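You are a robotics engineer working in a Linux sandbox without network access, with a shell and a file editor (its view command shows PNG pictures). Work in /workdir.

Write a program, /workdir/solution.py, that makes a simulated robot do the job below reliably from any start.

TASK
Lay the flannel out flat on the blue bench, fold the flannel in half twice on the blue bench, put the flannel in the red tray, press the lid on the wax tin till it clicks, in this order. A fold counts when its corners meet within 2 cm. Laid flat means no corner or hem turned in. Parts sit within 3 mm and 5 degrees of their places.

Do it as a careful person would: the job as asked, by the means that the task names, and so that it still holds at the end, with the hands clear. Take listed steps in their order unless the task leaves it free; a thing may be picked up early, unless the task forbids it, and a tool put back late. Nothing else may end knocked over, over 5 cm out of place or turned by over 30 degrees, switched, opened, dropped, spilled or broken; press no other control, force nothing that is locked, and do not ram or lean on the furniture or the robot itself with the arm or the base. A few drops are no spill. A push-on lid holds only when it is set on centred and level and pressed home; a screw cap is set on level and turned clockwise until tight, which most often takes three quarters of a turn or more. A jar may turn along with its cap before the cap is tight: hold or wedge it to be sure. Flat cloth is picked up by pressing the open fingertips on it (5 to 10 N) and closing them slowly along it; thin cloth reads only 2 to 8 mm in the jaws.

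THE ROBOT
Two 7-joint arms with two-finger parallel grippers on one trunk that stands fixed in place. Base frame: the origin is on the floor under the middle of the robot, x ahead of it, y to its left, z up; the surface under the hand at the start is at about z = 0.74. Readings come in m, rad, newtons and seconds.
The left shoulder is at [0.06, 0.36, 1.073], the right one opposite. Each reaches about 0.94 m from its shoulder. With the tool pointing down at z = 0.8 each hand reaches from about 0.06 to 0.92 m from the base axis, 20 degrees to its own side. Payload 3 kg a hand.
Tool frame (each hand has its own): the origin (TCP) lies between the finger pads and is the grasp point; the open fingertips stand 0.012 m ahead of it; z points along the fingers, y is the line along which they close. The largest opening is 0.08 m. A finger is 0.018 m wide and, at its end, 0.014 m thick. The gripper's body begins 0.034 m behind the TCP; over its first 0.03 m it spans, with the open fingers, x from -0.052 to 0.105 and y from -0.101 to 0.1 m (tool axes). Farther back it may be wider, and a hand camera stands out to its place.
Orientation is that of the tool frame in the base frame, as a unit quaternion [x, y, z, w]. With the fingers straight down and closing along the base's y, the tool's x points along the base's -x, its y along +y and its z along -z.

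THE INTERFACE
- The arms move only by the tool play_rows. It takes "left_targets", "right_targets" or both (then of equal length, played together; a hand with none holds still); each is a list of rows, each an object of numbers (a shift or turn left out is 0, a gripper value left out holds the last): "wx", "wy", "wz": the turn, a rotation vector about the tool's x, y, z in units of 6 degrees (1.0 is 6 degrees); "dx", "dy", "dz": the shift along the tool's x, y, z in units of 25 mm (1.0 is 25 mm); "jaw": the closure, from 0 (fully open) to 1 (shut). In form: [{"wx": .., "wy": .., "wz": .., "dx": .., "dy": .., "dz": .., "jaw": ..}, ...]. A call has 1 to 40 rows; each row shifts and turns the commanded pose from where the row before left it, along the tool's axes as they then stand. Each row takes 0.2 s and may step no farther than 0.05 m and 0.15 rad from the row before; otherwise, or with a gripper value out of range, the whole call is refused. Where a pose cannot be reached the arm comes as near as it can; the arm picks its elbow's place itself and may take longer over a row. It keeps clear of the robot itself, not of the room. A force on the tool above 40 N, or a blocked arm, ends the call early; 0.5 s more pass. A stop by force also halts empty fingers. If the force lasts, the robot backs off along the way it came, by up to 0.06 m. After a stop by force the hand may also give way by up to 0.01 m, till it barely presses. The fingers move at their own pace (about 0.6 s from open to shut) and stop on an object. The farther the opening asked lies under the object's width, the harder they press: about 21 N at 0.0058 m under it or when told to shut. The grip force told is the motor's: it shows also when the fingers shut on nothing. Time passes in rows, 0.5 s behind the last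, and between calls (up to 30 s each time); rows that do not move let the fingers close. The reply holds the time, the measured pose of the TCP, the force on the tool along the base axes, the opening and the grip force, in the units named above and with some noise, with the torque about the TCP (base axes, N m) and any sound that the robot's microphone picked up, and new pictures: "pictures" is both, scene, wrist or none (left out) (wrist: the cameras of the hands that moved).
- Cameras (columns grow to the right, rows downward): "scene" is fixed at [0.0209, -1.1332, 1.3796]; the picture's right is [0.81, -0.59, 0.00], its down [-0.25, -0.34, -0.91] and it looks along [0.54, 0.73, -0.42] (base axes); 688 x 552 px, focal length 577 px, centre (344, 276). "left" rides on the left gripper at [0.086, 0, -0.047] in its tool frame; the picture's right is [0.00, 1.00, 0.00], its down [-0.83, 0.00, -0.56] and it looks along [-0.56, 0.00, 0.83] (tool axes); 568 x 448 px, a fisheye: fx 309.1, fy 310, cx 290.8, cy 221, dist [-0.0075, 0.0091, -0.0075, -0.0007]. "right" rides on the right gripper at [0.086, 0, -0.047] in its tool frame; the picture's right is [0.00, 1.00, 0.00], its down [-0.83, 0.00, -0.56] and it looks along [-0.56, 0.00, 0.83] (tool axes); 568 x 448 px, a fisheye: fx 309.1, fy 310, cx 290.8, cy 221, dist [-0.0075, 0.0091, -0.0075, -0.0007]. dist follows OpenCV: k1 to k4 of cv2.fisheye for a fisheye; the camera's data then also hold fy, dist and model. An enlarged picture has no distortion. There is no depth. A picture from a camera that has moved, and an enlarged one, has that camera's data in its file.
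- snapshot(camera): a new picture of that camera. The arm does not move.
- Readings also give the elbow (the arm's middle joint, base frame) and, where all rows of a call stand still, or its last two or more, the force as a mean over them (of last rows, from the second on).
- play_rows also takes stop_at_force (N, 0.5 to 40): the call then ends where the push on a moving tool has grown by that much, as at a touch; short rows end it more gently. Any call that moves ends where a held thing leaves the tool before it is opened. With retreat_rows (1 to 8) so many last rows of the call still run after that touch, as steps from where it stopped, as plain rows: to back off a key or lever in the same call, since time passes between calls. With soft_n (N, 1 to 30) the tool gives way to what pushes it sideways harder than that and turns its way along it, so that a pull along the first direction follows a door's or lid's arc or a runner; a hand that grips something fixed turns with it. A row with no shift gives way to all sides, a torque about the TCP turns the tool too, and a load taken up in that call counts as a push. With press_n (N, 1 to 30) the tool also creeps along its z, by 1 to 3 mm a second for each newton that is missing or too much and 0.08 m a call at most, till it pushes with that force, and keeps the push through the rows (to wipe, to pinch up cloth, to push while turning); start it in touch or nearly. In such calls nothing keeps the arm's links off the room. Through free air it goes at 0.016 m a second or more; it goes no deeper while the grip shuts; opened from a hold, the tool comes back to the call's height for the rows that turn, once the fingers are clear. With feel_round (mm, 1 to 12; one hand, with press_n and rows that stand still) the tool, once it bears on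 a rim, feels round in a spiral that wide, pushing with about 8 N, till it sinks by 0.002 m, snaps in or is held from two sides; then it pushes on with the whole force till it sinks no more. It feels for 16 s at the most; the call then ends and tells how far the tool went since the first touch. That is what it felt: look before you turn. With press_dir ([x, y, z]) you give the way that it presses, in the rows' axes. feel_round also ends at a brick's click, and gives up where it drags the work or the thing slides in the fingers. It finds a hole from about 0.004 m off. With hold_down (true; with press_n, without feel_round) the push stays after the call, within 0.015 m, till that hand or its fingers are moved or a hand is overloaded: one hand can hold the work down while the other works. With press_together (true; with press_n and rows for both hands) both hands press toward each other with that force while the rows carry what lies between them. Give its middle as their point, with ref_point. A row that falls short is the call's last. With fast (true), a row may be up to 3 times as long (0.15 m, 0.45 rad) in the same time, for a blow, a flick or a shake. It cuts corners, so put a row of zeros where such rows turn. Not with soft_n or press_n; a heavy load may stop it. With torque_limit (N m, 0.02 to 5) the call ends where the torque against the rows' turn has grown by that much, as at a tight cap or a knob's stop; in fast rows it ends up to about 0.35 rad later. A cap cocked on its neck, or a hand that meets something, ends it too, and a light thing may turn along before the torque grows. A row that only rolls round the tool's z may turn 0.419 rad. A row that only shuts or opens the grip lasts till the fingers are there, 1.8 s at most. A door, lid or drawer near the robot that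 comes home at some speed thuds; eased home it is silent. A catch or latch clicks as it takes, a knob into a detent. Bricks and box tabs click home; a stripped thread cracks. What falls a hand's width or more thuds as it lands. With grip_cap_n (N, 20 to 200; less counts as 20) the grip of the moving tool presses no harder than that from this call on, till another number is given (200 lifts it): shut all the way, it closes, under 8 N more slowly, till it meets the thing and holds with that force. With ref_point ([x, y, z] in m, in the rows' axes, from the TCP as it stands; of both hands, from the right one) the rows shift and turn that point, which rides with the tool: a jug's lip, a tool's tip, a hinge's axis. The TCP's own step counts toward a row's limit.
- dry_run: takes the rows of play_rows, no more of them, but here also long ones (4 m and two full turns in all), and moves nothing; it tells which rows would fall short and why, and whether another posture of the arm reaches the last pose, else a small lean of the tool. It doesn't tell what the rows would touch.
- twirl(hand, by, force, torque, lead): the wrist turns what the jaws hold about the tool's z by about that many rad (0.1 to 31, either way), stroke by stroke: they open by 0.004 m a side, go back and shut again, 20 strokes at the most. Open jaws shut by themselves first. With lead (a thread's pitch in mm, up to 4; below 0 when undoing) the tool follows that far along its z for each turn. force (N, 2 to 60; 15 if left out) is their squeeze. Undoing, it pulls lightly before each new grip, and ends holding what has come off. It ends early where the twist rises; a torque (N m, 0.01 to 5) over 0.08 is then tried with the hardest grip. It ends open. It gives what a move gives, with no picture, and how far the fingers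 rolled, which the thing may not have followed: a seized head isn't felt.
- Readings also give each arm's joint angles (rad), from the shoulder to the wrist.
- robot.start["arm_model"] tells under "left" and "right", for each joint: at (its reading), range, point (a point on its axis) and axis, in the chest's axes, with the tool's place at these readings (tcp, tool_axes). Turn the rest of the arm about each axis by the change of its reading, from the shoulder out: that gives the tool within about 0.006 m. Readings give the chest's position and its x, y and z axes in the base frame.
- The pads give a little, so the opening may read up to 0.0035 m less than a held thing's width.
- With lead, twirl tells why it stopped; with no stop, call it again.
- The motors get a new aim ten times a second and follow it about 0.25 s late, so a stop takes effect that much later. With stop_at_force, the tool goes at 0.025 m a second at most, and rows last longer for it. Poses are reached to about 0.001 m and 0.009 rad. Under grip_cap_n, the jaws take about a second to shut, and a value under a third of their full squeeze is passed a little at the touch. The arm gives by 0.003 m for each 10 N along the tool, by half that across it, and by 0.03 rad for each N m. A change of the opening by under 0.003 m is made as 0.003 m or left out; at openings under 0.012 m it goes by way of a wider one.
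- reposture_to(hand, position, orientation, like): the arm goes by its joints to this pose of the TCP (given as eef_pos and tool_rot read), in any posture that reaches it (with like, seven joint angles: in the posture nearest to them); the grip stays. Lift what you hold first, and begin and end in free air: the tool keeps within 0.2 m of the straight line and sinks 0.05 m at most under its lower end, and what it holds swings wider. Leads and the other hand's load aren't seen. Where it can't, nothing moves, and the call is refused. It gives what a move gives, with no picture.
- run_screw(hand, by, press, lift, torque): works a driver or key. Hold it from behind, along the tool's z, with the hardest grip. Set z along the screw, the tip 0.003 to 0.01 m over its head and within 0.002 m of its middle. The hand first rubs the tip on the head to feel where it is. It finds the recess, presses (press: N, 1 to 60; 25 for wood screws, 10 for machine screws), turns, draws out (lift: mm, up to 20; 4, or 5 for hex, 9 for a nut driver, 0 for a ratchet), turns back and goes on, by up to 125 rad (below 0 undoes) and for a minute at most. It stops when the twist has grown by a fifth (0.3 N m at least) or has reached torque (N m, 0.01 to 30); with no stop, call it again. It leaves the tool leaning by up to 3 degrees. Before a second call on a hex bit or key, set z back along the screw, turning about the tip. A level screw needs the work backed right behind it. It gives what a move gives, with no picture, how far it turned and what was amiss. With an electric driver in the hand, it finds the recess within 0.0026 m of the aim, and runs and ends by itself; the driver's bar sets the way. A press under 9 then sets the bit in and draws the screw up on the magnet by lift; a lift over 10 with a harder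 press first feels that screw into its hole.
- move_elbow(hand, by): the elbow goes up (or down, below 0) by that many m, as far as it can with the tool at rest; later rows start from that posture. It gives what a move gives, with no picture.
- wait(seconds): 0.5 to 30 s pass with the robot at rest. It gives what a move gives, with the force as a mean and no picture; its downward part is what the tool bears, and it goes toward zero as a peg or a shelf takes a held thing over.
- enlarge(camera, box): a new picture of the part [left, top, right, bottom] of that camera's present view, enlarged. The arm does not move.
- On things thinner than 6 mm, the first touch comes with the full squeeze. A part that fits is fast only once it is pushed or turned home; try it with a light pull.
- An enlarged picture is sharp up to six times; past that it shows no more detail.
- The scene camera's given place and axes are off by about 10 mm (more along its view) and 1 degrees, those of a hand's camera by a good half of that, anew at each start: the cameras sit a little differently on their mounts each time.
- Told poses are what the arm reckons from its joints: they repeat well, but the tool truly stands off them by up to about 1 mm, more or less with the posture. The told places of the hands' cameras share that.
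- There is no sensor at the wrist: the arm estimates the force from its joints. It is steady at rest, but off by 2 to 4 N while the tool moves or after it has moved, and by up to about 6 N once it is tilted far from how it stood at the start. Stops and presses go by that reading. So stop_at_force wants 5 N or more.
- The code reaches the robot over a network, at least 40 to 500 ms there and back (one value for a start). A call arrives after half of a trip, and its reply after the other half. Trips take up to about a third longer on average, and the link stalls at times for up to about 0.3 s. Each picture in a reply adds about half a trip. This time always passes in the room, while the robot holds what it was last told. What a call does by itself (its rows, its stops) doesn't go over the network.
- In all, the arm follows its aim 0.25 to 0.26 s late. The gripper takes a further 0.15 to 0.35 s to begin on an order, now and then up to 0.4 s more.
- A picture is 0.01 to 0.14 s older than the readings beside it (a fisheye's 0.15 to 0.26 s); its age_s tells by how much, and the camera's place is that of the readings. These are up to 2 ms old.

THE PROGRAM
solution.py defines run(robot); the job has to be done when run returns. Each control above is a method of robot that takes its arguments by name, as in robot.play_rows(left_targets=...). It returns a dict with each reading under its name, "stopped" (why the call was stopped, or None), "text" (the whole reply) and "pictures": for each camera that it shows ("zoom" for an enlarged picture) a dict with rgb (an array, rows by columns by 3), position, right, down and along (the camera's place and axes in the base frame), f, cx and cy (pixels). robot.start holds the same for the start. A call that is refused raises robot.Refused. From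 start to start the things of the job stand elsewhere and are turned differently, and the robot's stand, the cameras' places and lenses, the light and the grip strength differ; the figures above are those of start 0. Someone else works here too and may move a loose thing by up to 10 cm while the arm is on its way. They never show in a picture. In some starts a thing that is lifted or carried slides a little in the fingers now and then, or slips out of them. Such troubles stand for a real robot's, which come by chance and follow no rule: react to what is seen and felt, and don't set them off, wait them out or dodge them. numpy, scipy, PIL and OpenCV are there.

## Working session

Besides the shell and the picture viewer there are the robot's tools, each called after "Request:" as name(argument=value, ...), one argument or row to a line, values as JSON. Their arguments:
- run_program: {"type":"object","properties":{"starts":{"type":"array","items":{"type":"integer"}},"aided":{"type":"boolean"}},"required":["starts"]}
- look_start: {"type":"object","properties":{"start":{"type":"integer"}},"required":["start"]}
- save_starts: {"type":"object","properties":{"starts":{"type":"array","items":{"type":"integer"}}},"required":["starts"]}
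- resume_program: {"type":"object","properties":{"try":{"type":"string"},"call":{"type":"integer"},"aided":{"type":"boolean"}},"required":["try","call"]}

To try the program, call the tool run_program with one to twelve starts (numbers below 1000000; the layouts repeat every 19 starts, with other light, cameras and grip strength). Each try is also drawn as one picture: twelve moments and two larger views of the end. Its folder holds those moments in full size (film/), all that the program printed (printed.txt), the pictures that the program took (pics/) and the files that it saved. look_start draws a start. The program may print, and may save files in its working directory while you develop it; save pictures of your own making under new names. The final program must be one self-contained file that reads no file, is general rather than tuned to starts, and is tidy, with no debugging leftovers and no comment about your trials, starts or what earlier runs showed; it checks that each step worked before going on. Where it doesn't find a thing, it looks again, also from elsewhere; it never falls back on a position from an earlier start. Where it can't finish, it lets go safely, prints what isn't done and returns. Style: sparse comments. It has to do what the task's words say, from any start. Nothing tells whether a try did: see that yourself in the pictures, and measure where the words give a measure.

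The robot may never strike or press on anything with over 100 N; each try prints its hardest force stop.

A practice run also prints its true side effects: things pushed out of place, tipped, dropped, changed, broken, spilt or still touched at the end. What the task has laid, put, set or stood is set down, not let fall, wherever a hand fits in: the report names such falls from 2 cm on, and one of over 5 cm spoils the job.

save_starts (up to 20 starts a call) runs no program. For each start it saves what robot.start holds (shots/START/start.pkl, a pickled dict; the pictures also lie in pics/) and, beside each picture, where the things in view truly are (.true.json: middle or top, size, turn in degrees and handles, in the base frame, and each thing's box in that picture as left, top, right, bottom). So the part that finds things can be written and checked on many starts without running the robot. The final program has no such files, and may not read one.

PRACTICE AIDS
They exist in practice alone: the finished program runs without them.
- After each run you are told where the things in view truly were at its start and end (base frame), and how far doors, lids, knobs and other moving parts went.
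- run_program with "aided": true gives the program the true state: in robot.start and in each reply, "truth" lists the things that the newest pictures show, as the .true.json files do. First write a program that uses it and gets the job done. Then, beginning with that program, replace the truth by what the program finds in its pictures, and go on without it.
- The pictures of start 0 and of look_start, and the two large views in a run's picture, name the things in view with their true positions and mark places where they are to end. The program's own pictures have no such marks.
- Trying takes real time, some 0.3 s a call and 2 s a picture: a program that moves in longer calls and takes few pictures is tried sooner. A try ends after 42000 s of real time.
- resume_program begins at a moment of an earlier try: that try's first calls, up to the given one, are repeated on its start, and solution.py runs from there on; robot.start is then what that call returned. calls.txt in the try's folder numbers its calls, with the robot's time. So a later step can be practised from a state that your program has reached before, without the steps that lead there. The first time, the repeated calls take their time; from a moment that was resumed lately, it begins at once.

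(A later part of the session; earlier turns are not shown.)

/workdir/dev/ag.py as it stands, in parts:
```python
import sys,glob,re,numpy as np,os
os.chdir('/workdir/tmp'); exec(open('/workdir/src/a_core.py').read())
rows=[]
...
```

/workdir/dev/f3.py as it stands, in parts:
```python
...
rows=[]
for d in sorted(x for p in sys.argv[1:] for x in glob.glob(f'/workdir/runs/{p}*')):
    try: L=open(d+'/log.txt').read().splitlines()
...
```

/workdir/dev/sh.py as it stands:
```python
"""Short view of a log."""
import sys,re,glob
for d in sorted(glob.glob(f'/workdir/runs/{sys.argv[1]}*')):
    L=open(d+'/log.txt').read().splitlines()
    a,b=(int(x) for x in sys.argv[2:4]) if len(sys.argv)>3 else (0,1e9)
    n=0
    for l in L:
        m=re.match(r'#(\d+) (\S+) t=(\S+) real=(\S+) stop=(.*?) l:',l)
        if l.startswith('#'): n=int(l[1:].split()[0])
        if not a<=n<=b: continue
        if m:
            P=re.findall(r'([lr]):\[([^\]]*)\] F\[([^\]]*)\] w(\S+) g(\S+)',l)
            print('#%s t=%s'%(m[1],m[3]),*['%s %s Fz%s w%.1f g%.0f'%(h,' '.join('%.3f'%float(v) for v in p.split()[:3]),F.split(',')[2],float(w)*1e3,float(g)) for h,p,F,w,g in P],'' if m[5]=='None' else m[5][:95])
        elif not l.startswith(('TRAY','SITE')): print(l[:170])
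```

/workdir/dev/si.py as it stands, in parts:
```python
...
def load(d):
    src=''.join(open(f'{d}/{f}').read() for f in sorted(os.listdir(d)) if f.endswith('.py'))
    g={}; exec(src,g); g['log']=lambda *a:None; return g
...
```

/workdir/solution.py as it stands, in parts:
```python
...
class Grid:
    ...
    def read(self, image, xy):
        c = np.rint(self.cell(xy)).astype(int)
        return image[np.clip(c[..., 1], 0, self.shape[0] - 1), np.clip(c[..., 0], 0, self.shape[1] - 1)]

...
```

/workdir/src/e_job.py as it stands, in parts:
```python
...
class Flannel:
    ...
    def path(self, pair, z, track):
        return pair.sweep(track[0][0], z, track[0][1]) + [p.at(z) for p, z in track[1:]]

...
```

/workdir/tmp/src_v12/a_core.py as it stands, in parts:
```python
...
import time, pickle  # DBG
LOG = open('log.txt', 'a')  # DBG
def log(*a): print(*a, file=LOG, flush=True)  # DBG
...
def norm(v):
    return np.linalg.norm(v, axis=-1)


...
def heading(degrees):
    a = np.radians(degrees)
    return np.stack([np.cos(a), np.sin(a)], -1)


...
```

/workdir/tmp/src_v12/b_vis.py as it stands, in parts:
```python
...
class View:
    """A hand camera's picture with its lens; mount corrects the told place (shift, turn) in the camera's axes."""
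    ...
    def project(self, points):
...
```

```bash
cd /workdir; for r in 047_start93 049_start93 050_start93 051_start93; do echo == $r; grep -n "for z in\|def run" runs/$r/solution.py | tail -3; grep -E "^(LAYERS|FIRST|MISHAP|ARCH|Z|LIFT)" runs/$r/log.txt | cut -c1-140; ls runs/$r | tr '\n' ' '; done; python3 - <<'EOF'
import re
s=open('/workdir/runs/047_start93/solution.py').read()
m=re.findall(r'def (?:pinch_layers|_layers)\(.*?\n(.*?)\n\n    def ',s,re.S)
print(m[0])
EOF
ls runs | head -60 | tr '\n' ' '
```

```text
== 047_start93
1200:        for z in (0.055, 0.07, 0.085, 0.1):
1769:def run(robot):
1801:def run(robot):
FIRST 0.0032 0.0025
ARCH [ -2  -1  -1  -3  -7 -10 -11  -9  -7  -8  -9  -8  -4   0   1   0]
ARCH [ -6  -5  -4  -5  -8 -14 -18 -18 -13 -13 -12  -8  -5  -3  -3  -4]
ARCH [-11 -12 -12 -13 -15 -17 -20 -22 -25 -22 -17 -14 -11  -9 -10 -11]
ARCH [-16 -18 -20 -22 -23 -25 -29 -30 -30 -30 -28 -24 -19 -16 -15 -17]
LAYERS left 0.0032 0.002 0.0025
cal.pkl calls.txt film film.png log.txt pics printed.txt solution.py == 049_start93
1122:        reply = self.arms.move(*({h: pair.at(TOUCH + z)[h] for h in hands} for z in (0.04, 0.02, 0.012)))
1769:def run(robot):
1801:def run(robot):
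FIRST 0.0032 0.0025
ARCH [ 0  1  1 -1 -4 -8 -8 -6 -5 -6 -7 -7 -3  1  2  1]
ARCH [  2   2   2   1  -3  -9 -13 -21 -11 -12 -11  -6   0   2   2   0]
LAYERS left 0.0032 0.0023 0.0025
cal.pkl calls.txt film film.png log.txt pics printed.txt solution.py == 050_start93
1122:        reply = self.arms.move(*({h: pair.at(TOUCH + z)[h] for h in hands} for z in (0.04, 0.02, 0.012)))
1769:def run(robot):
1801:def run(robot):
FIRST 0.0032 0.0025
ARCH [-1  0  0 -2 -5 -9 -9 -7 -6 -7 -8 -7 -3  0  1  0]
ARCH [  3   3   4   3  -1  -7 -13 -20 -10 -11  -8  -6   0   3   2   1]
ARCH [  3   4   4   3  -1  -7 -14 -19 -16 -16 -13  -5   0   1   1  -1]
ARCH [  6   6   6   5   2  -7 -15 -21 -14 -13  -7   0   3   3   2   0]
LAYERS left 0.0032 0.0023 0.0025
cal.pkl calls.txt film film.png log.txt pics printed.txt solution.py == 051_start93
1122:        reply = self.arms.move(*({h: pair.at(TOUCH + z)[h] for h in hands} for z in (0.04, 0.02, 0.012)))
1775:def run(robot):
1807:def run(robot):
FIRST 0.0032 0.0025
ARCH [ -1   0   0  -2  -5  -9 -10  -8  -6  -8  -9  -8  -4   0   1   0]
cal.pkl calls.txt film film.png log.txt pics printed.txt solution.py         """One hand lifts the crease, which raises an arch in both open hems; the other takes that arch."""
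        arms = self.arms
        first, second = sorted(HANDS, key=lambda h: -pair.at(0)[h][:2] @ self.crease)

        def heights(*z):
            give = max(z[0] ** 2 - 0.06 ** 2, 0) / 0.4
            spans = pair.but(span=pair.span - 2 * give), pair
            return {h: p.at(TOUCH + z)[h] for h, p, z in zip((first, second), spans, z)}

        self.hem_hand = second
        self.pinch(pair, cloth, [first], 8)
        log('FIRST', arms.width(first), self.one_layer)  # DBG
        arms.move(heights(0.04, 0.015))
        for z in (0.055, 0.07, 0.085, 0.1):
            arms.move(heights(z, 0.015), step=0.02)
            view, = self.cell.views(arms.stay([second], 1, pictures='wrist'))
            if arch_depth(view, arms.pose(second)) > 0.022:
                break
        arms.play({second: [dict(jaw=closure(o)) for o in (0.038, 0.031, 0.024, 0.017, 0.0105, 0.0105, 0.0105)]}, grip_cap_n=200)
        # Pressing down with the jaws not quite shut seats the outer layer on the inner one.
        arms.move(heights(0.012, 0.01), step=0.02)
        arms.move(heights(0.003, 0.003), step=0.005, stop_at_force=9)
        self.press([second], 6)
        if not self.grip_crease([second]):
            raise Mishap('the hems are wedged in the jaws')
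        self.carry(heights(0.06, 0.06))
        log('LAYERS', first, arms.width(first), arms.width(second), self.one_layer)  # DBG
        if arms.width(second) < 1.3 * self.one_layer:
            raise Mishap('the lower layer has stayed behind')
002_start0 003_start1 003_start2 003_start3 003_start4 003_start5 003_start6 003_start7 003_start8 004_start1 004_start3 004_start5 004_start6 004_start7 004_start8 005_start3 006_start3 007_start0 007_start1 007_start2 007_start3 007_start4 007_start6 008_start3 009_start3 010_start0 010_start1 010_start10 010_start13 010_start2 010_start3 010_start4 010_start6 010_start8 010_start9 011_start4 012_start0 012_start1 012_start10 012_start11 012_start2 012_start3 012_start4 012_start5 012_start6 012_start7 012_start8 012_start9 013_start10 014_start10 015_start11 016_start10 017_start10 018_start11 019_start1 019_start11 019_start12 019_start14 019_start3 019_start4 
```

```bash
cd /workdir; for r in runs/060*; do awk -v r=${r##*start} '/^HOLD stow/{on=1; print r, pre; print "   " $0} /^SHAPE 2/{if(!on) pre=substr($0,1,95)} on&&/^(CREASE|SHAPE 2|RIDGE|MISHAP)/{print "   " substr($0,1,95)} on&&/^STAGE/{print "   " $0; on=0}' $r/log.txt; done
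```

```text
114 SHAPE 2 off [ 0.0046 -0.005   0.0006  0.0018] stray 0.0042 blunt 0.0060 skew 0.0097 area 0.253 
   HOLD stow [0.4788 0.0035] 0.8794394579227856 0 6
   CREASE 0.0061 0.0062 0.0029
   SHAPE 2 off [0.0064 0.0005 0.0024 0.0047] stray 0.0029 blunt 0.0044 skew 0.0018 area 0.263 [[0.
   RIDGE 4.6 [0.003  0.0044 0.0019 0.0029]
   STAGE 3 call 193 area 0.26
115 SHAPE 2 off [ 0.0036 -0.0047  0.0029 -0.0006] stray 0.0045 blunt 0.0069 skew 0.0108 area 0.252 
   HOLD stow [ 0.573  -0.0281] 0.39571707341920614 0 6
   CREASE 0.0048 0.0052 0.0024
   SHAPE 2 off [ 0.0064 -0.0001  0.0028  0.0015] stray 0.0028 blunt 0.0040 skew 0.0037 area 0.260 
   RIDGE 3.7 [0.0021 0.0037 0.0034 0.004 ]
   STAGE 3 call 115 area 0.26
118 SHAPE 2 off [ 0.0036 -0.0018  0.0003 -0.001 ] stray 0.0041 blunt 0.0062 skew 0.0042 area 0.253 
   HOLD stow [ 0.4727 -0.0184] -0.6045293189727943 0 6
   CREASE 0.0043 0.005 0.0025
   SHAPE 2 off [0.0006 0.0022 0.0131 0.0069] stray 0.0105 blunt 0.0118 skew 0.0032 area 0.269 [[0.
   SHAPE 2 off [0.0006 0.0022 0.0131 0.0069] stray 0.0105 blunt 0.0118 skew 0.0032 area 0.269 [[0.
   STAGE -1 call 524 area 0.27
118 SHAPE 2 off [ 0.0031 -0.0059 -0.0014  0.0074] stray 0.0049 blunt 0.0073 skew 0.0010 area 0.254 
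   HOLD stow [ 0.4722 -0.0141] -0.09165324333011426 0 6
   CREASE 0.004 0.005 0.0025
   SHAPE 2 off [ 0.0056 -0.0022  0.0009  0.007 ] stray 0.0033 blunt 0.0047 skew 0.0014 area 0.260 
   RIDGE 6.0 [0.0045 0.0047 0.002  0.0044]
   STAGE 3 call 901 area 0.26
119 SHAPE 2 off [ 0.0041 -0.0028  0.0019  0.0034] stray 0.0058 blunt 0.0078 skew 0.0046 area 0.256 
   HOLD stow [ 0.5229 -0.025 ] 2.523112187314723 0 6
   CREASE 0.0043 0.0041 0.0024
   SHAPE 2 off [ 0.0081 -0.0007  0.0042  0.0009] stray 0.0031 blunt 0.0045 skew 0.0022 area 0.261 
   RIDGE 4.3 [0.0042 0.0035 0.0034 0.0045]
   STAGE 3 call 177 area 0.26
121 SHAPE 2 off [ 0.003  -0.0023  0.0017 -0.0011] stray 0.0041 blunt 0.0063 skew 0.0076 area 0.253 
   HOLD stow [ 0.5177 -0.0241] 0.36370905712271906 0 6
   CREASE 0.0045 0.0058 0.0025
   SHAPE 2 off [ 0.005  -0.0001  0.0025  0.0005] stray 0.0026 blunt 0.0040 skew 0.0027 area 0.259 
   RIDGE 4.3 [0.0016 0.004  0.0022 0.002 ]
   STAGE 3 call 468 area 0.26
124 SHAPE 2 off [ 0.0021 -0.0047  0.0015  0.0011] stray 0.0040 blunt 0.0051 skew 0.0079 area 0.252 
   HOLD stow [ 0.5699 -0.026 ] 2.42607310635276 0 6
   CREASE 0.0042 0.0052 0.0026
   SHAPE 2 off [ 0.0068 -0.0009  0.0016  0.0027] stray 0.0026 blunt 0.0037 skew 0.0041 area 0.260 
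   RIDGE 3.8 [0.0037 0.0037 0.001  0.0035]
   STAGE 3 call 138 area 0.26
125 SHAPE 2 off [ 0.0035 -0.0029  0.0025  0.0017] stray 0.0033 blunt 0.0049 skew 0.0102 area 0.256 
   HOLD stow [ 0.572  -0.0141] 2.754911927419897 0 6
   CREASE 0.0046 0.0058 0.0026
   SHAPE 2 off [0.0049 0.0013 0.0041 0.0041] stray 0.0044 blunt 0.0056 skew 0.0112 area 0.263 [[0.
   RIDGE 4.0 [0.0016 0.0043 0.0025 0.0056]
   STAGE 3 call 313 area 0.26
128 SHAPE 2 off [ 0.0041 -0.0042 -0.0016 -0.0002] stray 0.0031 blunt 0.0047 skew 0.0015 area 0.251 
   HOLD stow [ 0.6221 -0.0736] -1.2080136197681668 0 6
   CREASE 0.0046 0.0048 0.0026
   SHAPE 2 off [0.0052 0.0003 0.0018 0.0001] stray 0.0023 blunt 0.0034 skew 0.0036 area 0.258 [[0.
   RIDGE 4.1 [0.0019 0.0034 0.0022 0.0025]
   STAGE 3 call 358 area 0.26
131 SHAPE 2 off [ 0.0019 -0.0037 -0.0014  0.0018] stray 0.0029 blunt 0.0040 skew 0.0096 area 0.251 
   HOLD stow [0.4719 0.0072] 1.5206975672746808 0 6
   CREASE 0.0048 0.0059 0.0026
   SHAPE 2 off [ 0.0053 -0.0008  0.0017  0.0026] stray 0.0022 blunt 0.0030 skew 0.0024 area 0.259 
   RIDGE 4.1 [0.003  0.0023 0.003  0.0021]
   STAGE 3 call 237 area 0.26
132 SHAPE 2 off [ 0.0045  0.0014 -0.0008  0.0018] stray 0.0045 blunt 0.0067 skew 0.0080 area 0.257 
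   HOLD stow [0.486  0.0104] 8.068345898054787 0 6
   CREASE 0.0044 0.0053 0.0025
   SHAPE 2 off [-0.0012  0.0029  0.0155  0.0052] stray 0.0109 blunt 0.0150 skew 0.0042 area 0.269 
   SHAPE 2 off [-0.0012  0.0029  0.0155  0.0052] stray 0.0109 blunt 0.0150 skew 0.0042 area 0.269 
   STAGE -1 call 588 area 0.27
```

```bash
cd /workdir; python3 dev/sh.py 060_start118 504 524 | cut -c1-170 | grep -v TORQUE | head -40; python3 dev/sh.py 060_start132 570 588 | cut -c1-170 | grep -v TORQUE| head -34; ls runs/060_start118/d*_5[0-2]*.png runs/060_start132/d*_5[6-9]*.png; grep -n "pictures\|pics" runs/060_start118/calls.txt | sed -n 1,2p
```

```text
#504 t=1211.6 l 0.399 0.126 1.080 Fz 0.5 w44.6 g0 r 0.400 -0.175 1.080 Fz 1.6 w45.4 g0 
SHAPE 2 off [ 0.0036 -0.0018  0.0003 -0.001 ] stray 0.0041 blunt 0.0062 skew 0.0042 area 0.253 [[0.309, -0.099], [0.477, -0.106], [0.479, 0.058], [0.314, 0.064]]
RIDGE 3.8 [0.0033 0.0062 0.0046 0.0012]
STAGE 2 call 504 area 0.25
#505 t=1215.1 l 0.400 0.200 1.140 Fz 0.2 w44.6 g0 r 0.400 -0.400 1.140 Fz 1.9 w45.4 g0 
#506 dry 30 every row is in reach
STATE 29 call 506 area 0.25 [(99, 0.9, 0.23, (162, 163)), (102, 2.8, 0.41, (165, 153)), (112, 1.9, 0.37, False), (87, 1.5, 0.23, (160, 163))]
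HOLD stow [ 0.4727 -0.0184] -0.6045293189727943 0 6
#507 t=1220.3 l 0.473 0.047 0.840 Fz 0.3 w44.6 g0 r 0.471 -0.086 0.839 Fz 2.5 w45.4 g0 
#508 t=1222.1 l 0.473 0.049 0.766 Fz 0.3 w44.6 g0 r 0.472 -0.086 0.766 Fz 2.0 w45.4 g0 
#509 t=1223.8 l 0.473 0.048 0.756 Fz 0.8 w45.0 g0 r 0.473 -0.085 0.758 Fz 4.1 w45.4 g0 stopped in row 3 (right hand): the force on the tool changed by as much as was aske
#510 t=1225.3 l 0.473 0.048 0.755 Fz 4.7 w45.0 g0 r 0.472 -0.085 0.758 Fz 4.4 w45.4 g0 
#511 t=1226.8 l 0.473 0.048 0.755 Fz 4.5 w45.0 g0 r 0.473 -0.085 0.758 Fz 5.7 w45.4 g0 
#512 t=1229.3 l 0.461 0.049 0.755 Fz 5.0 w18.0 g1 r 0.459 -0.085 0.758 Fz 4.8 w17.6 g1 
#513 t=1230.4 l 0.460 0.049 0.761 Fz 0.6 w17.6 g0 r 0.458 -0.086 0.765 Fz 1.1 w17.3 g0 
#514 t=1236.2 l 0.460 0.049 0.761 Fz 0.8 w10.8 g0 r 0.458 -0.086 0.765 Fz 1.1 w10.8 g1 
#515 t=1237.9 l 0.461 0.048 0.762 Fz 1.8 w5.4 g23 r 0.458 -0.085 0.766 Fz 1.9 w5.4 g23 
#516 t=1240.8 l 0.360 0.050 0.944 Fz 0.8 w4.3 g20 r 0.359 -0.085 0.944 Fz 0.4 w5.0 g23 
CREASE 0.0043 0.005 0.0025
#517 t=1244.1 l 0.290 0.301 0.943 Fz -0.8 w4.3 g21 r 0.290 0.167 0.944 Fz 0.6 w5.0 g23 
#518 t=1249.2 l 0.494 0.301 0.772 Fz 2.5 w4.3 g21 r 0.494 0.167 0.771 Fz 2.4 w5.0 g23 
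#519 t=1252.0 l 0.506 0.301 0.771 Fz -0.4 w30.2 g0 r 0.506 0.167 0.771 Fz 2.3 w30.2 g0 
#520 t=1254.1 l 0.528 0.301 0.763 Fz 0.2 w30.2 g0 r 0.528 0.167 0.763 Fz 2.0 w30.2 g1 
#521 t=1255.3 l 0.529 0.302 0.823 Fz -0.9 w30.2 g0 r 0.528 0.167 0.822 Fz 1.5 w30.2 g0 
#522 t=1259.0 l 0.448 0.383 1.080 Fz 0.9 w45.0 g0 r 0.448 0.086 1.081 Fz 0.9 w45.4 g0 
#523 t=1261.4 l 0.448 0.382 1.080 Fz -0.5 w45.0 g0 r 0.448 0.085 1.081 Fz 0.8 w45.4 g0 
#524 t=1263.3 l 0.448 0.383 1.080 Fz -1.3 w45.0 g0 r 0.448 0.085 1.081 Fz 0.7 w45.4 g0 
SHAPE 2 off [0.0006 0.0022 0.0131 0.0069] stray 0.0105 blunt 0.0118 skew 0.0032 area 0.269 [[0.517, 0.144], [0.524, 0.31], [0.358, 0.324], [0.345, 0.146]]
SHAPE 2 off [0.0006 0.0022 0.0131 0.0069] stray 0.0105 blunt 0.0118 skew 0.0032 area 0.269 [[0.517, 0.144], [0.524, 0.31], [0.358, 0.324], [0.345, 0.146]]
SHAPE 0 off [-0.1644 -0.1628 -0.1519 -0.1581] stray 0.0105 blunt 0.0118 skew 0.0032 area 0.269 [[0.517, 0.144], [0.524, 0.31], [0.358, 0.324], [0.345, 0.146]]
STAGE -1 call 524 area 0.27
#570 t=1294.5 l 0.400 0.151 1.080 Fz 1.2 w44.6 g0 r 0.401 -0.149 1.080 Fz 0.1 w45.2 g0 
SHAPE 2 off [ 0.0045  0.0014 -0.0008  0.0018] stray 0.0045 blunt 0.0067 skew 0.0080 area 0.257 [[0.315, 0.072], [0.339, -0.096], [0.504, -0.076], [0.481, 0.087]]
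RIDGE 3.7 [0.0067 0.0038 0.0029 0.0043]
STAGE 2 call 570 area 0.26
#571 t=1297.7 l 0.400 0.201 1.140 Fz 0.1 w44.6 g0 r 0.399 -0.401 1.140 Fz -1.1 w45.2 g0 
#572 dry 31 every row is in reach
STATE 32 call 572 area 0.26 [(99, 1.7, 0.16, (164, 163)), (91, 1.7, 0.16, (164, 157)), (106, 1.7, 0.23, False), (111, 1.9, 0.77, False)]
HOLD stow [0.486  0.0104] 8.068345898054787 0 6
#573 t=1303.0 l 0.475 0.078 0.838 Fz -0.2 w44.6 g0 r 0.495 -0.055 0.842 Fz -1.0 w45.2 g0 
#574 t=1304.7 l 0.476 0.077 0.766 Fz 0.9 w44.6 g0 r 0.495 -0.057 0.766 Fz -1.1 w45.2 g0 
#575 t=1306.5 l 0.477 0.077 0.756 Fz 1.6 w44.6 g0 r 0.496 -0.056 0.758 Fz 1.7 w45.2 g0 stopped in row 3 (right hand): the force on the tool changed by as much as was aske
#576 t=1307.7 l 0.477 0.077 0.755 Fz 5.1 w44.6 g0 r 0.496 -0.056 0.758 Fz 4.0 w45.2 g0 
#577 t=1310.1 l 0.464 0.075 0.755 Fz 5.3 w16.5 g2 r 0.483 -0.057 0.758 Fz 5.3 w17.5 g1 
#578 t=1311.5 l 0.464 0.075 0.762 Fz 0.4 w19.2 g0 r 0.481 -0.058 0.763 Fz -1.9 w16.7 g0 
#579 t=1312.5 l 0.464 0.075 0.762 Fz 0.5 w10.3 g1 r 0.482 -0.058 0.764 Fz -1.4 w9.1 g4 
#580 t=1315.2 l 0.464 0.075 0.762 Fz 3.0 w4.9 g21 r 0.482 -0.058 0.763 Fz 1.2 w5.5 g24 
#581 t=1318.8 l 0.364 0.061 0.943 Fz 0.0 w4.4 g20 r 0.384 -0.072 0.944 Fz -1.1 w5.3 g25 
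CREASE 0.0044 0.0053 0.0025
#582 t=1322.7 l 0.293 0.348 0.945 Fz 1.2 w4.4 g19 r 0.292 0.213 0.944 Fz -1.4 w5.3 g24 
#583 t=1329.0 l 0.495 0.347 0.770 Fz 3.9 w4.6 g21 r 0.495 0.213 0.772 Fz -0.9 w5.3 g25 
#584 t=1336.0 l 0.506 0.347 0.769 Fz 1.3 w30.0 g0 r 0.508 0.213 0.771 Fz -1.7 w29.6 g0 
#585 t=1337.8 l 0.529 0.347 0.762 Fz 0.5 w30.0 g0 r 0.530 0.213 0.763 Fz 0.9 w29.6 g0 
#586 t=1338.8 l 0.528 0.348 0.821 Fz -0.3 w30.0 g0 r 0.530 0.212 0.823 Fz -2.0 w29.6 g0 
#587 t=1341.3 l 0.451 0.398 1.081 Fz 1.0 w45.0 g0 r 0.450 0.099 1.080 Fz -0.6 w44.6 g0 
#588 t=1345.2 l 0.451 0.399 1.081 Fz 1.2 w45.0 g0 r 0.450 0.100 1.080 Fz -1.2 w44.6 g0 
SHAPE 2 off [-0.0012  0.0029  0.0155  0.0052] stray 0.0109 blunt 0.0150 skew 0.0042 area 0.269 [[0.516, 0.193], [0.52, 0.356], [0.352, 0.367], [0.346, 0.186]]
SHAPE 2 off [-0.0012  0.0029  0.0155  0.0052] stray 0.0109 blunt 0.0150 skew 0.0042 area 0.269 [[0.516, 0.193], [0.52, 0.356], [0.352, 0.367], [0.346, 0.186]]
SHAPE 0 off [-0.1662 -0.1621 -0.1495 -0.1598] stray 0.0109 blunt 0.0150 skew 0.0042 area 0.269 [[0.516, 0.193], [0.52, 0.356], [0.352, 0.367], [0.346, 0.186]]
STAGE -1 call 588 area 0.27
runs/060_start118/d29_506.png
runs/060_start118/d30_525.png
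runs/060_start132/d32_572.png
runs/060_start132/d33_589.png
```

```bash
cd /workdir; cat dev/pv.py; python3 - <<'EOF'
import cv2,numpy as np,glob,re
def last_pics(run,t):
    import json
    out=[]
    L=open(f'/workdir/runs/{run}/calls.txt').read().splitlines()
    print(L[520][:150])
    print(sorted(glob.glob(f'/workdir/runs/{run}/pics/*png'))[200:204])
last_pics('060_start118',0)
EOF
```

```text
"""pv.py RUN first last [scale]: all hand pictures whose file numbers lie in a range."""
import sys,glob,os,cv2,numpy as np
d=glob.glob('/workdir/runs/'+sys.argv[1]+'*')[0]; a,b=int(sys.argv[2]),int(sys.argv[3])
ns=sorted({int(os.path.basename(f).split('_')[0]) for f in glob.glob(d+'/pics/*t.png')}); print([n for n in ns if a-30<=n<=b+30]); ns=[n for n in ns if a<=n<=b]
def rd(n,h):
    f=f'{d}/pics/{n:03d}_{h}.png'; im=cv2.imread(f) if os.path.exists(f) else np.zeros((448,568,3),np.uint8)
    im=im[:,60:508].copy(); cv2.putText(im,f'{n}{h[0]}',(4,24),0,.9,(255,255,255),2); return im
im=np.hstack([np.vstack([rd(n,h) for h in ('left','right')]) for n in ns]); f=min(1.2,1500/im.shape[1])
cv2.imwrite('/workdir/tmp/m.png',cv2.resize(im,None,fx=f,fy=f,interpolation=cv2.INTER_AREA))
521 1255.3 s play_rows
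['/workdir/runs/060_start118/pics/877_right.png', '/workdir/runs/060_start118/pics/879_left.png', '/workdir/runs/060_start118/pics/879_right.png', '/workdir/runs/060_start118/pics/900_left.png']
```

```bash
cd /workdir; python3 - <<'EOF'
import cv2,numpy as np,glob,re,json,os
rows=[]
for run,tx,ty in (('060_start118',0.448,0.383),('060_start132',0.451,0.399)):
    ims=[]
    fs=sorted(glob.glob(f'runs/{run}/pics/*_left.json'),key=lambda f:int(os.path.basename(f).split('_')[0]))
    hit=[i for i,f in enumerate(fs) if json.load(open(f)).get('position',[0,0,0])[1]>0.4 and json.load(open(f))['position'][2]>1.1]
    hit=[i for i in hit if i>10]
    i=hit[0]; print(run,[os.path.basename(f) for f in fs[i-4:i+1]])
    for k in (i-4,i):
        for h in ('left','right'):
            im=cv2.imread(fs[k].replace('left.json',h+'.png'))[90:310,170:410]
            ims.append(cv2.resize(im,None,fx=2,fy=2,interpolation=cv2.INTER_CUBIC))
    rows.append(np.hstack(ims))
cv2.imwrite('tmp/m.png',np.vstack(rows))
EOF
```

```text
060_start118 ['561_left.json', '564_left.json', '566_left.json', '577_left.json', '582_left.json']
060_start132 ['627_left.json', '630_left.json', '632_left.json', '642_left.json', '647_left.json']
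```

View /workdir/tmp/m.png

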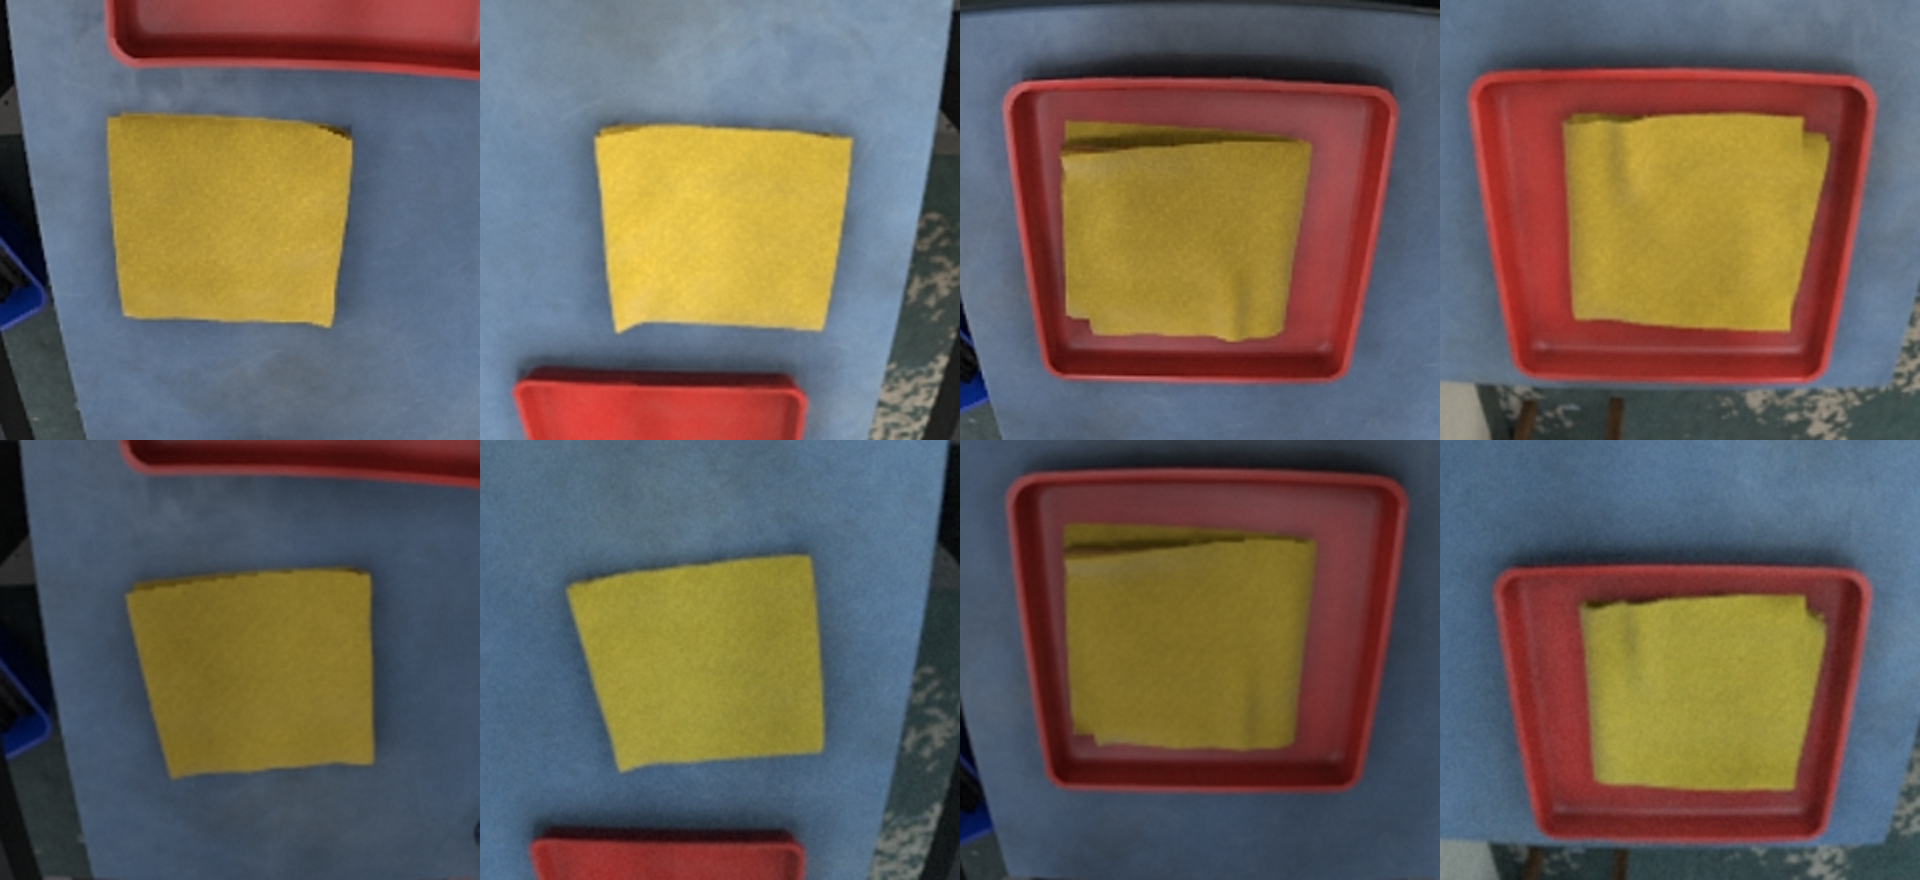

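```bash
cd /workdir; python3 - <<'EOF'
import glob,re,numpy as np
for d in sorted(glob.glob('runs/046*')+glob.glob('runs/055*')+glob.glob('runs/060*')):
    L=open(d+'/log.txt').read().splitlines()
    for i,l in enumerate(L):
        if not l.startswith('HOLD stow'): continue
        seq=[];res=''
        for x in L[i+1:i+70]:
            P=re.findall(r'([lr]):\[([^\]]*)\] F\[([^\]]*)\] w(\S+) g(\S+)',x)
            if P: seq.append([(float(p.split()[2])*1e3-754,float(F.split(',')[2]),float(w)*1e3,float(g)) for h,p,F,w,g in P])
            if x.startswith('MISHAP'): res+=x[6:30]
            if x.startswith('SHAPE 2') and 'stray' not in res: res+=' stray'+re.search(r'stray (\S+)',x)[1]
            if x.startswith('STAGE'): res+=' S'+x.split()[1]; break
        k=next((k for k,s in enumerate(seq) if s[0][2]<25),None)
        if k is None: continue
        print(d[5:].replace('_start','_').ljust(8),' | '.join(' '.join('z%.1f F%.0f w%.1f g%.0f'%s[h] if j<2 else 'w%.1f g%.0f'%s[h][2:] for j,s in enumerate([seq[k-1],seq[k]]+seq[k+2:k+5])) for h in (1,)),' L z%.1f'%seq[k][0][0],res)
EOF
```

```text
046_76   z3.4 F6 w45.2 g1 z3.8 F5 w17.9 g1 w17.5 g0 w10.6 g0 w5.7 g20  L z1.5  stray0.0037 S3
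046_79   z3.4 F4 w45.0 g0 z3.5 F4 w17.5 g1 w16.9 g0 w10.3 g0 w6.1 g19  L z0.8  stray0.0043 S3
046_82   z3.7 F5 w45.5 g0 z4.1 F5 w17.3 g2 w16.8 g0 w12.7 g15 w12.3 g18  L z1.4  stray0.0181 S-1
046_88   z3.6 F6 w44.7 g0 z4.3 F6 w17.4 g3 w16.4 g0 w10.3 g0 w5.7 g16  L z2.2  stray0.0039 S3
046_92   z3.7 F4 w45.4 g0 z3.6 F6 w16.6 g2 w16.2 g0 w10.6 g0 w5.6 g22  L z1.4  stray0.0035 S3
055_101  z4.0 F5 w44.8 g0 z4.0 F4 w17.9 g2 w17.5 g0 w10.1 g0 w5.5 g18  L z1.2  stray0.0047 S3
055_103  z4.0 F4 w44.7 g0 z4.0 F5 w17.8 g1 w17.5 g0 w9.4 g1 w5.9 g18  L z1.5  stray0.0032 S3
055_104  z3.8 F4 w45.2 g0 z3.8 F5 w17.3 g2 w16.6 g0 w10.6 g0 w5.0 g17  L z1.4  stray0.0040 S3
055_107  z4.0 F6 w44.8 g1 z4.1 F7 w18.0 g4 w17.2 g0 w12.0 g7 w9.2 g18  L z1.6  the crease is wedged in S-1
055_107  z3.9 F6 w45.2 g0 z3.7 F6 w17.6 g0 w17.6 g0 w10.8 g1 w6.0 g24  L z1.7  stray0.0101 S-1
055_109  z3.9 F4 w44.9 g0 z3.9 F5 w16.4 g1 w19.1 g0 w10.1 g0 w5.5 g24  L z2.0  stray0.0022 S3
055_111  z3.7 F5 w45.3 g0 z3.9 F4 w17.4 g1 w17.1 g0 w10.2 g0 w5.4 g22  L z1.5  stopped in row 3 (right S-1
055_111  z3.7 F5 w45.6 g0 z3.9 F2 w17.1 g1 w16.8 g0 w10.8 g0 w2.4 g25  L z1.5  stray0.0148 S-1
055_95   z3.6 F4 w45.2 g0 z3.6 F5 w16.9 g1 w16.7 g0 w9.7 g1 w6.1 g17  L z1.7  stray0.0045 S3
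055_97   z2.9 F5 w44.7 g0 z3.2 F6 w17.5 g2 w16.9 g0 w10.9 g0 w5.0 g22  L z2.0  stray0.0035 S3
055_98   z3.3 F5 w45.0 g0 z3.6 F4 w18.2 g0 w18.5 g0 w10.4 g0 w5.5 g22  L z2.3  stray0.0050 S3
055_99   z3.9 F6 w45.4 g1 z4.0 F5 w17.0 g2 w16.6 g0 w10.3 g0 w5.7 g20  L z1.6  stray0.0032 S3
060_114  z3.4 F6 w44.5 g0 z3.8 F7 w17.6 g2 w10.6 g0 w6.4 g12 w6.2 g12  L z1.7  stray0.0029 S3
060_115  z3.9 F5 w45.4 g0 z4.1 F5 w16.4 g2 w10.4 g0 w5.6 g20 w5.2 g20  L z1.9  stray0.0028 S3
060_118  z3.9 F6 w45.4 g0 z4.5 F5 w17.6 g1 w10.8 g1 w5.4 g23 w5.0 g23  L z1.3  stray0.0105 S-1
060_118  z3.9 F6 w44.6 g0 z4.3 F5 w17.3 g1 w10.1 g0 w5.4 g22 w5.0 g21  L z1.2  stray0.0033 S3
060_119  z4.0 F5 w44.8 g0 z4.1 F5 w17.8 g1 w10.3 g0 w4.9 g22 w4.1 g20  L z1.7  stray0.0031 S3
060_121  z4.1 F5 w44.7 g1 z4.3 F2 w18.1 g1 w10.6 g0 w5.8 g22 w5.8 g22  L z1.7  stray0.0026 S3
060_124  z3.6 F6 w45.2 g0 z3.9 F6 w18.5 g2 w10.8 g0 w6.1 g10 w5.2 g22  L z2.0  stray0.0026 S3
060_125  z4.3 F4 w44.8 g0 z4.3 F2 w17.5 g1 w10.0 g1 w5.8 g20 w5.8 g20  L z1.2  stray0.0044 S3
060_128  z3.9 F5 w45.2 g0 z4.2 F5 w17.8 g1 w10.4 g0 w5.4 g17 w4.8 g20  L z1.4  stray0.0023 S3
060_131  z4.0 F2 w45.1 g0 z4.3 F5 w17.4 g2 w9.1 g0 w6.1 g18 w5.9 g18  L z1.4  stray0.0022 S3
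060_132  z3.7 F4 w45.2 g0 z4.0 F5 w17.5 g1 w9.1 g4 w5.5 g24 w5.3 g25  L z1.4  stray0.0109 S-1
```

```bash
cd /workdir; cat > dev/sw.py <<'EOF'
import glob,re,sys,json,os,cv2,numpy as np
exec(open('/workdir/src/a_core.py').read().replace("open('log.txt', 'a')","open('/dev/null','a')")+open('/workdir/src/b_vis.py').read())
ims=[]
for d in sorted(x for p in sys.argv[1:] for x in glob.glob(f'/workdir/runs/{p}*')):
    L=open(d+'/log.txt').read().splitlines()
    J=[(f,json.load(open(f))) for f in glob.glob(d+'/pics/*_right.json')]
    for i,l in enumerate(L):
        if not l.startswith('HOLD stow'): continue
        x=next(x for x in L[i:] if ' r:[' in x); p=np.array([float(v) for v in re.search(r' r:\[([^\]]*)\]',x)[1].split()])
        res=next(x for x in L[i:] if x.startswith('STAGE')).split()[1]
        want=p[:3]+np.r_[-heading(p[3])*0.09,0.04]
        f,j=min(J,key=lambda a:norm(np.array(a[1]['position'])-want))
        j['rgb']=cv2.imread(f.replace('.json','.png')); v=View(j,'right')
        u=v.project([p[0],p[1],0.745]).astype(int)
        im=j['rgb'][max(u[1]-60,0):u[1]+30,u[0]-70:u[0]+70].astype(np.float32)
        im=cv2.resize(np.clip(im*200/np.percentile(im,98),0,255).astype(np.uint8),(392,252),interpolation=cv2.INTER_CUBIC)
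        cv2.putText(im,d.split('start')[1]+(' ok' if res=='3' else ' BAD'),(4,22),0,.8,(255,255,255) if res=='3' else (0,0,255),2); ims.append(im)
while len(ims)%5: ims.append(ims[0]*0)
cv2.imwrite('/workdir/tmp/m.png',np.vstack([np.hstack(ims[k:k+5]) for k in range(0,len(ims),5)]))
EOF
python3 dev/sw.py 046 055 060
```

```text
(no output)
```

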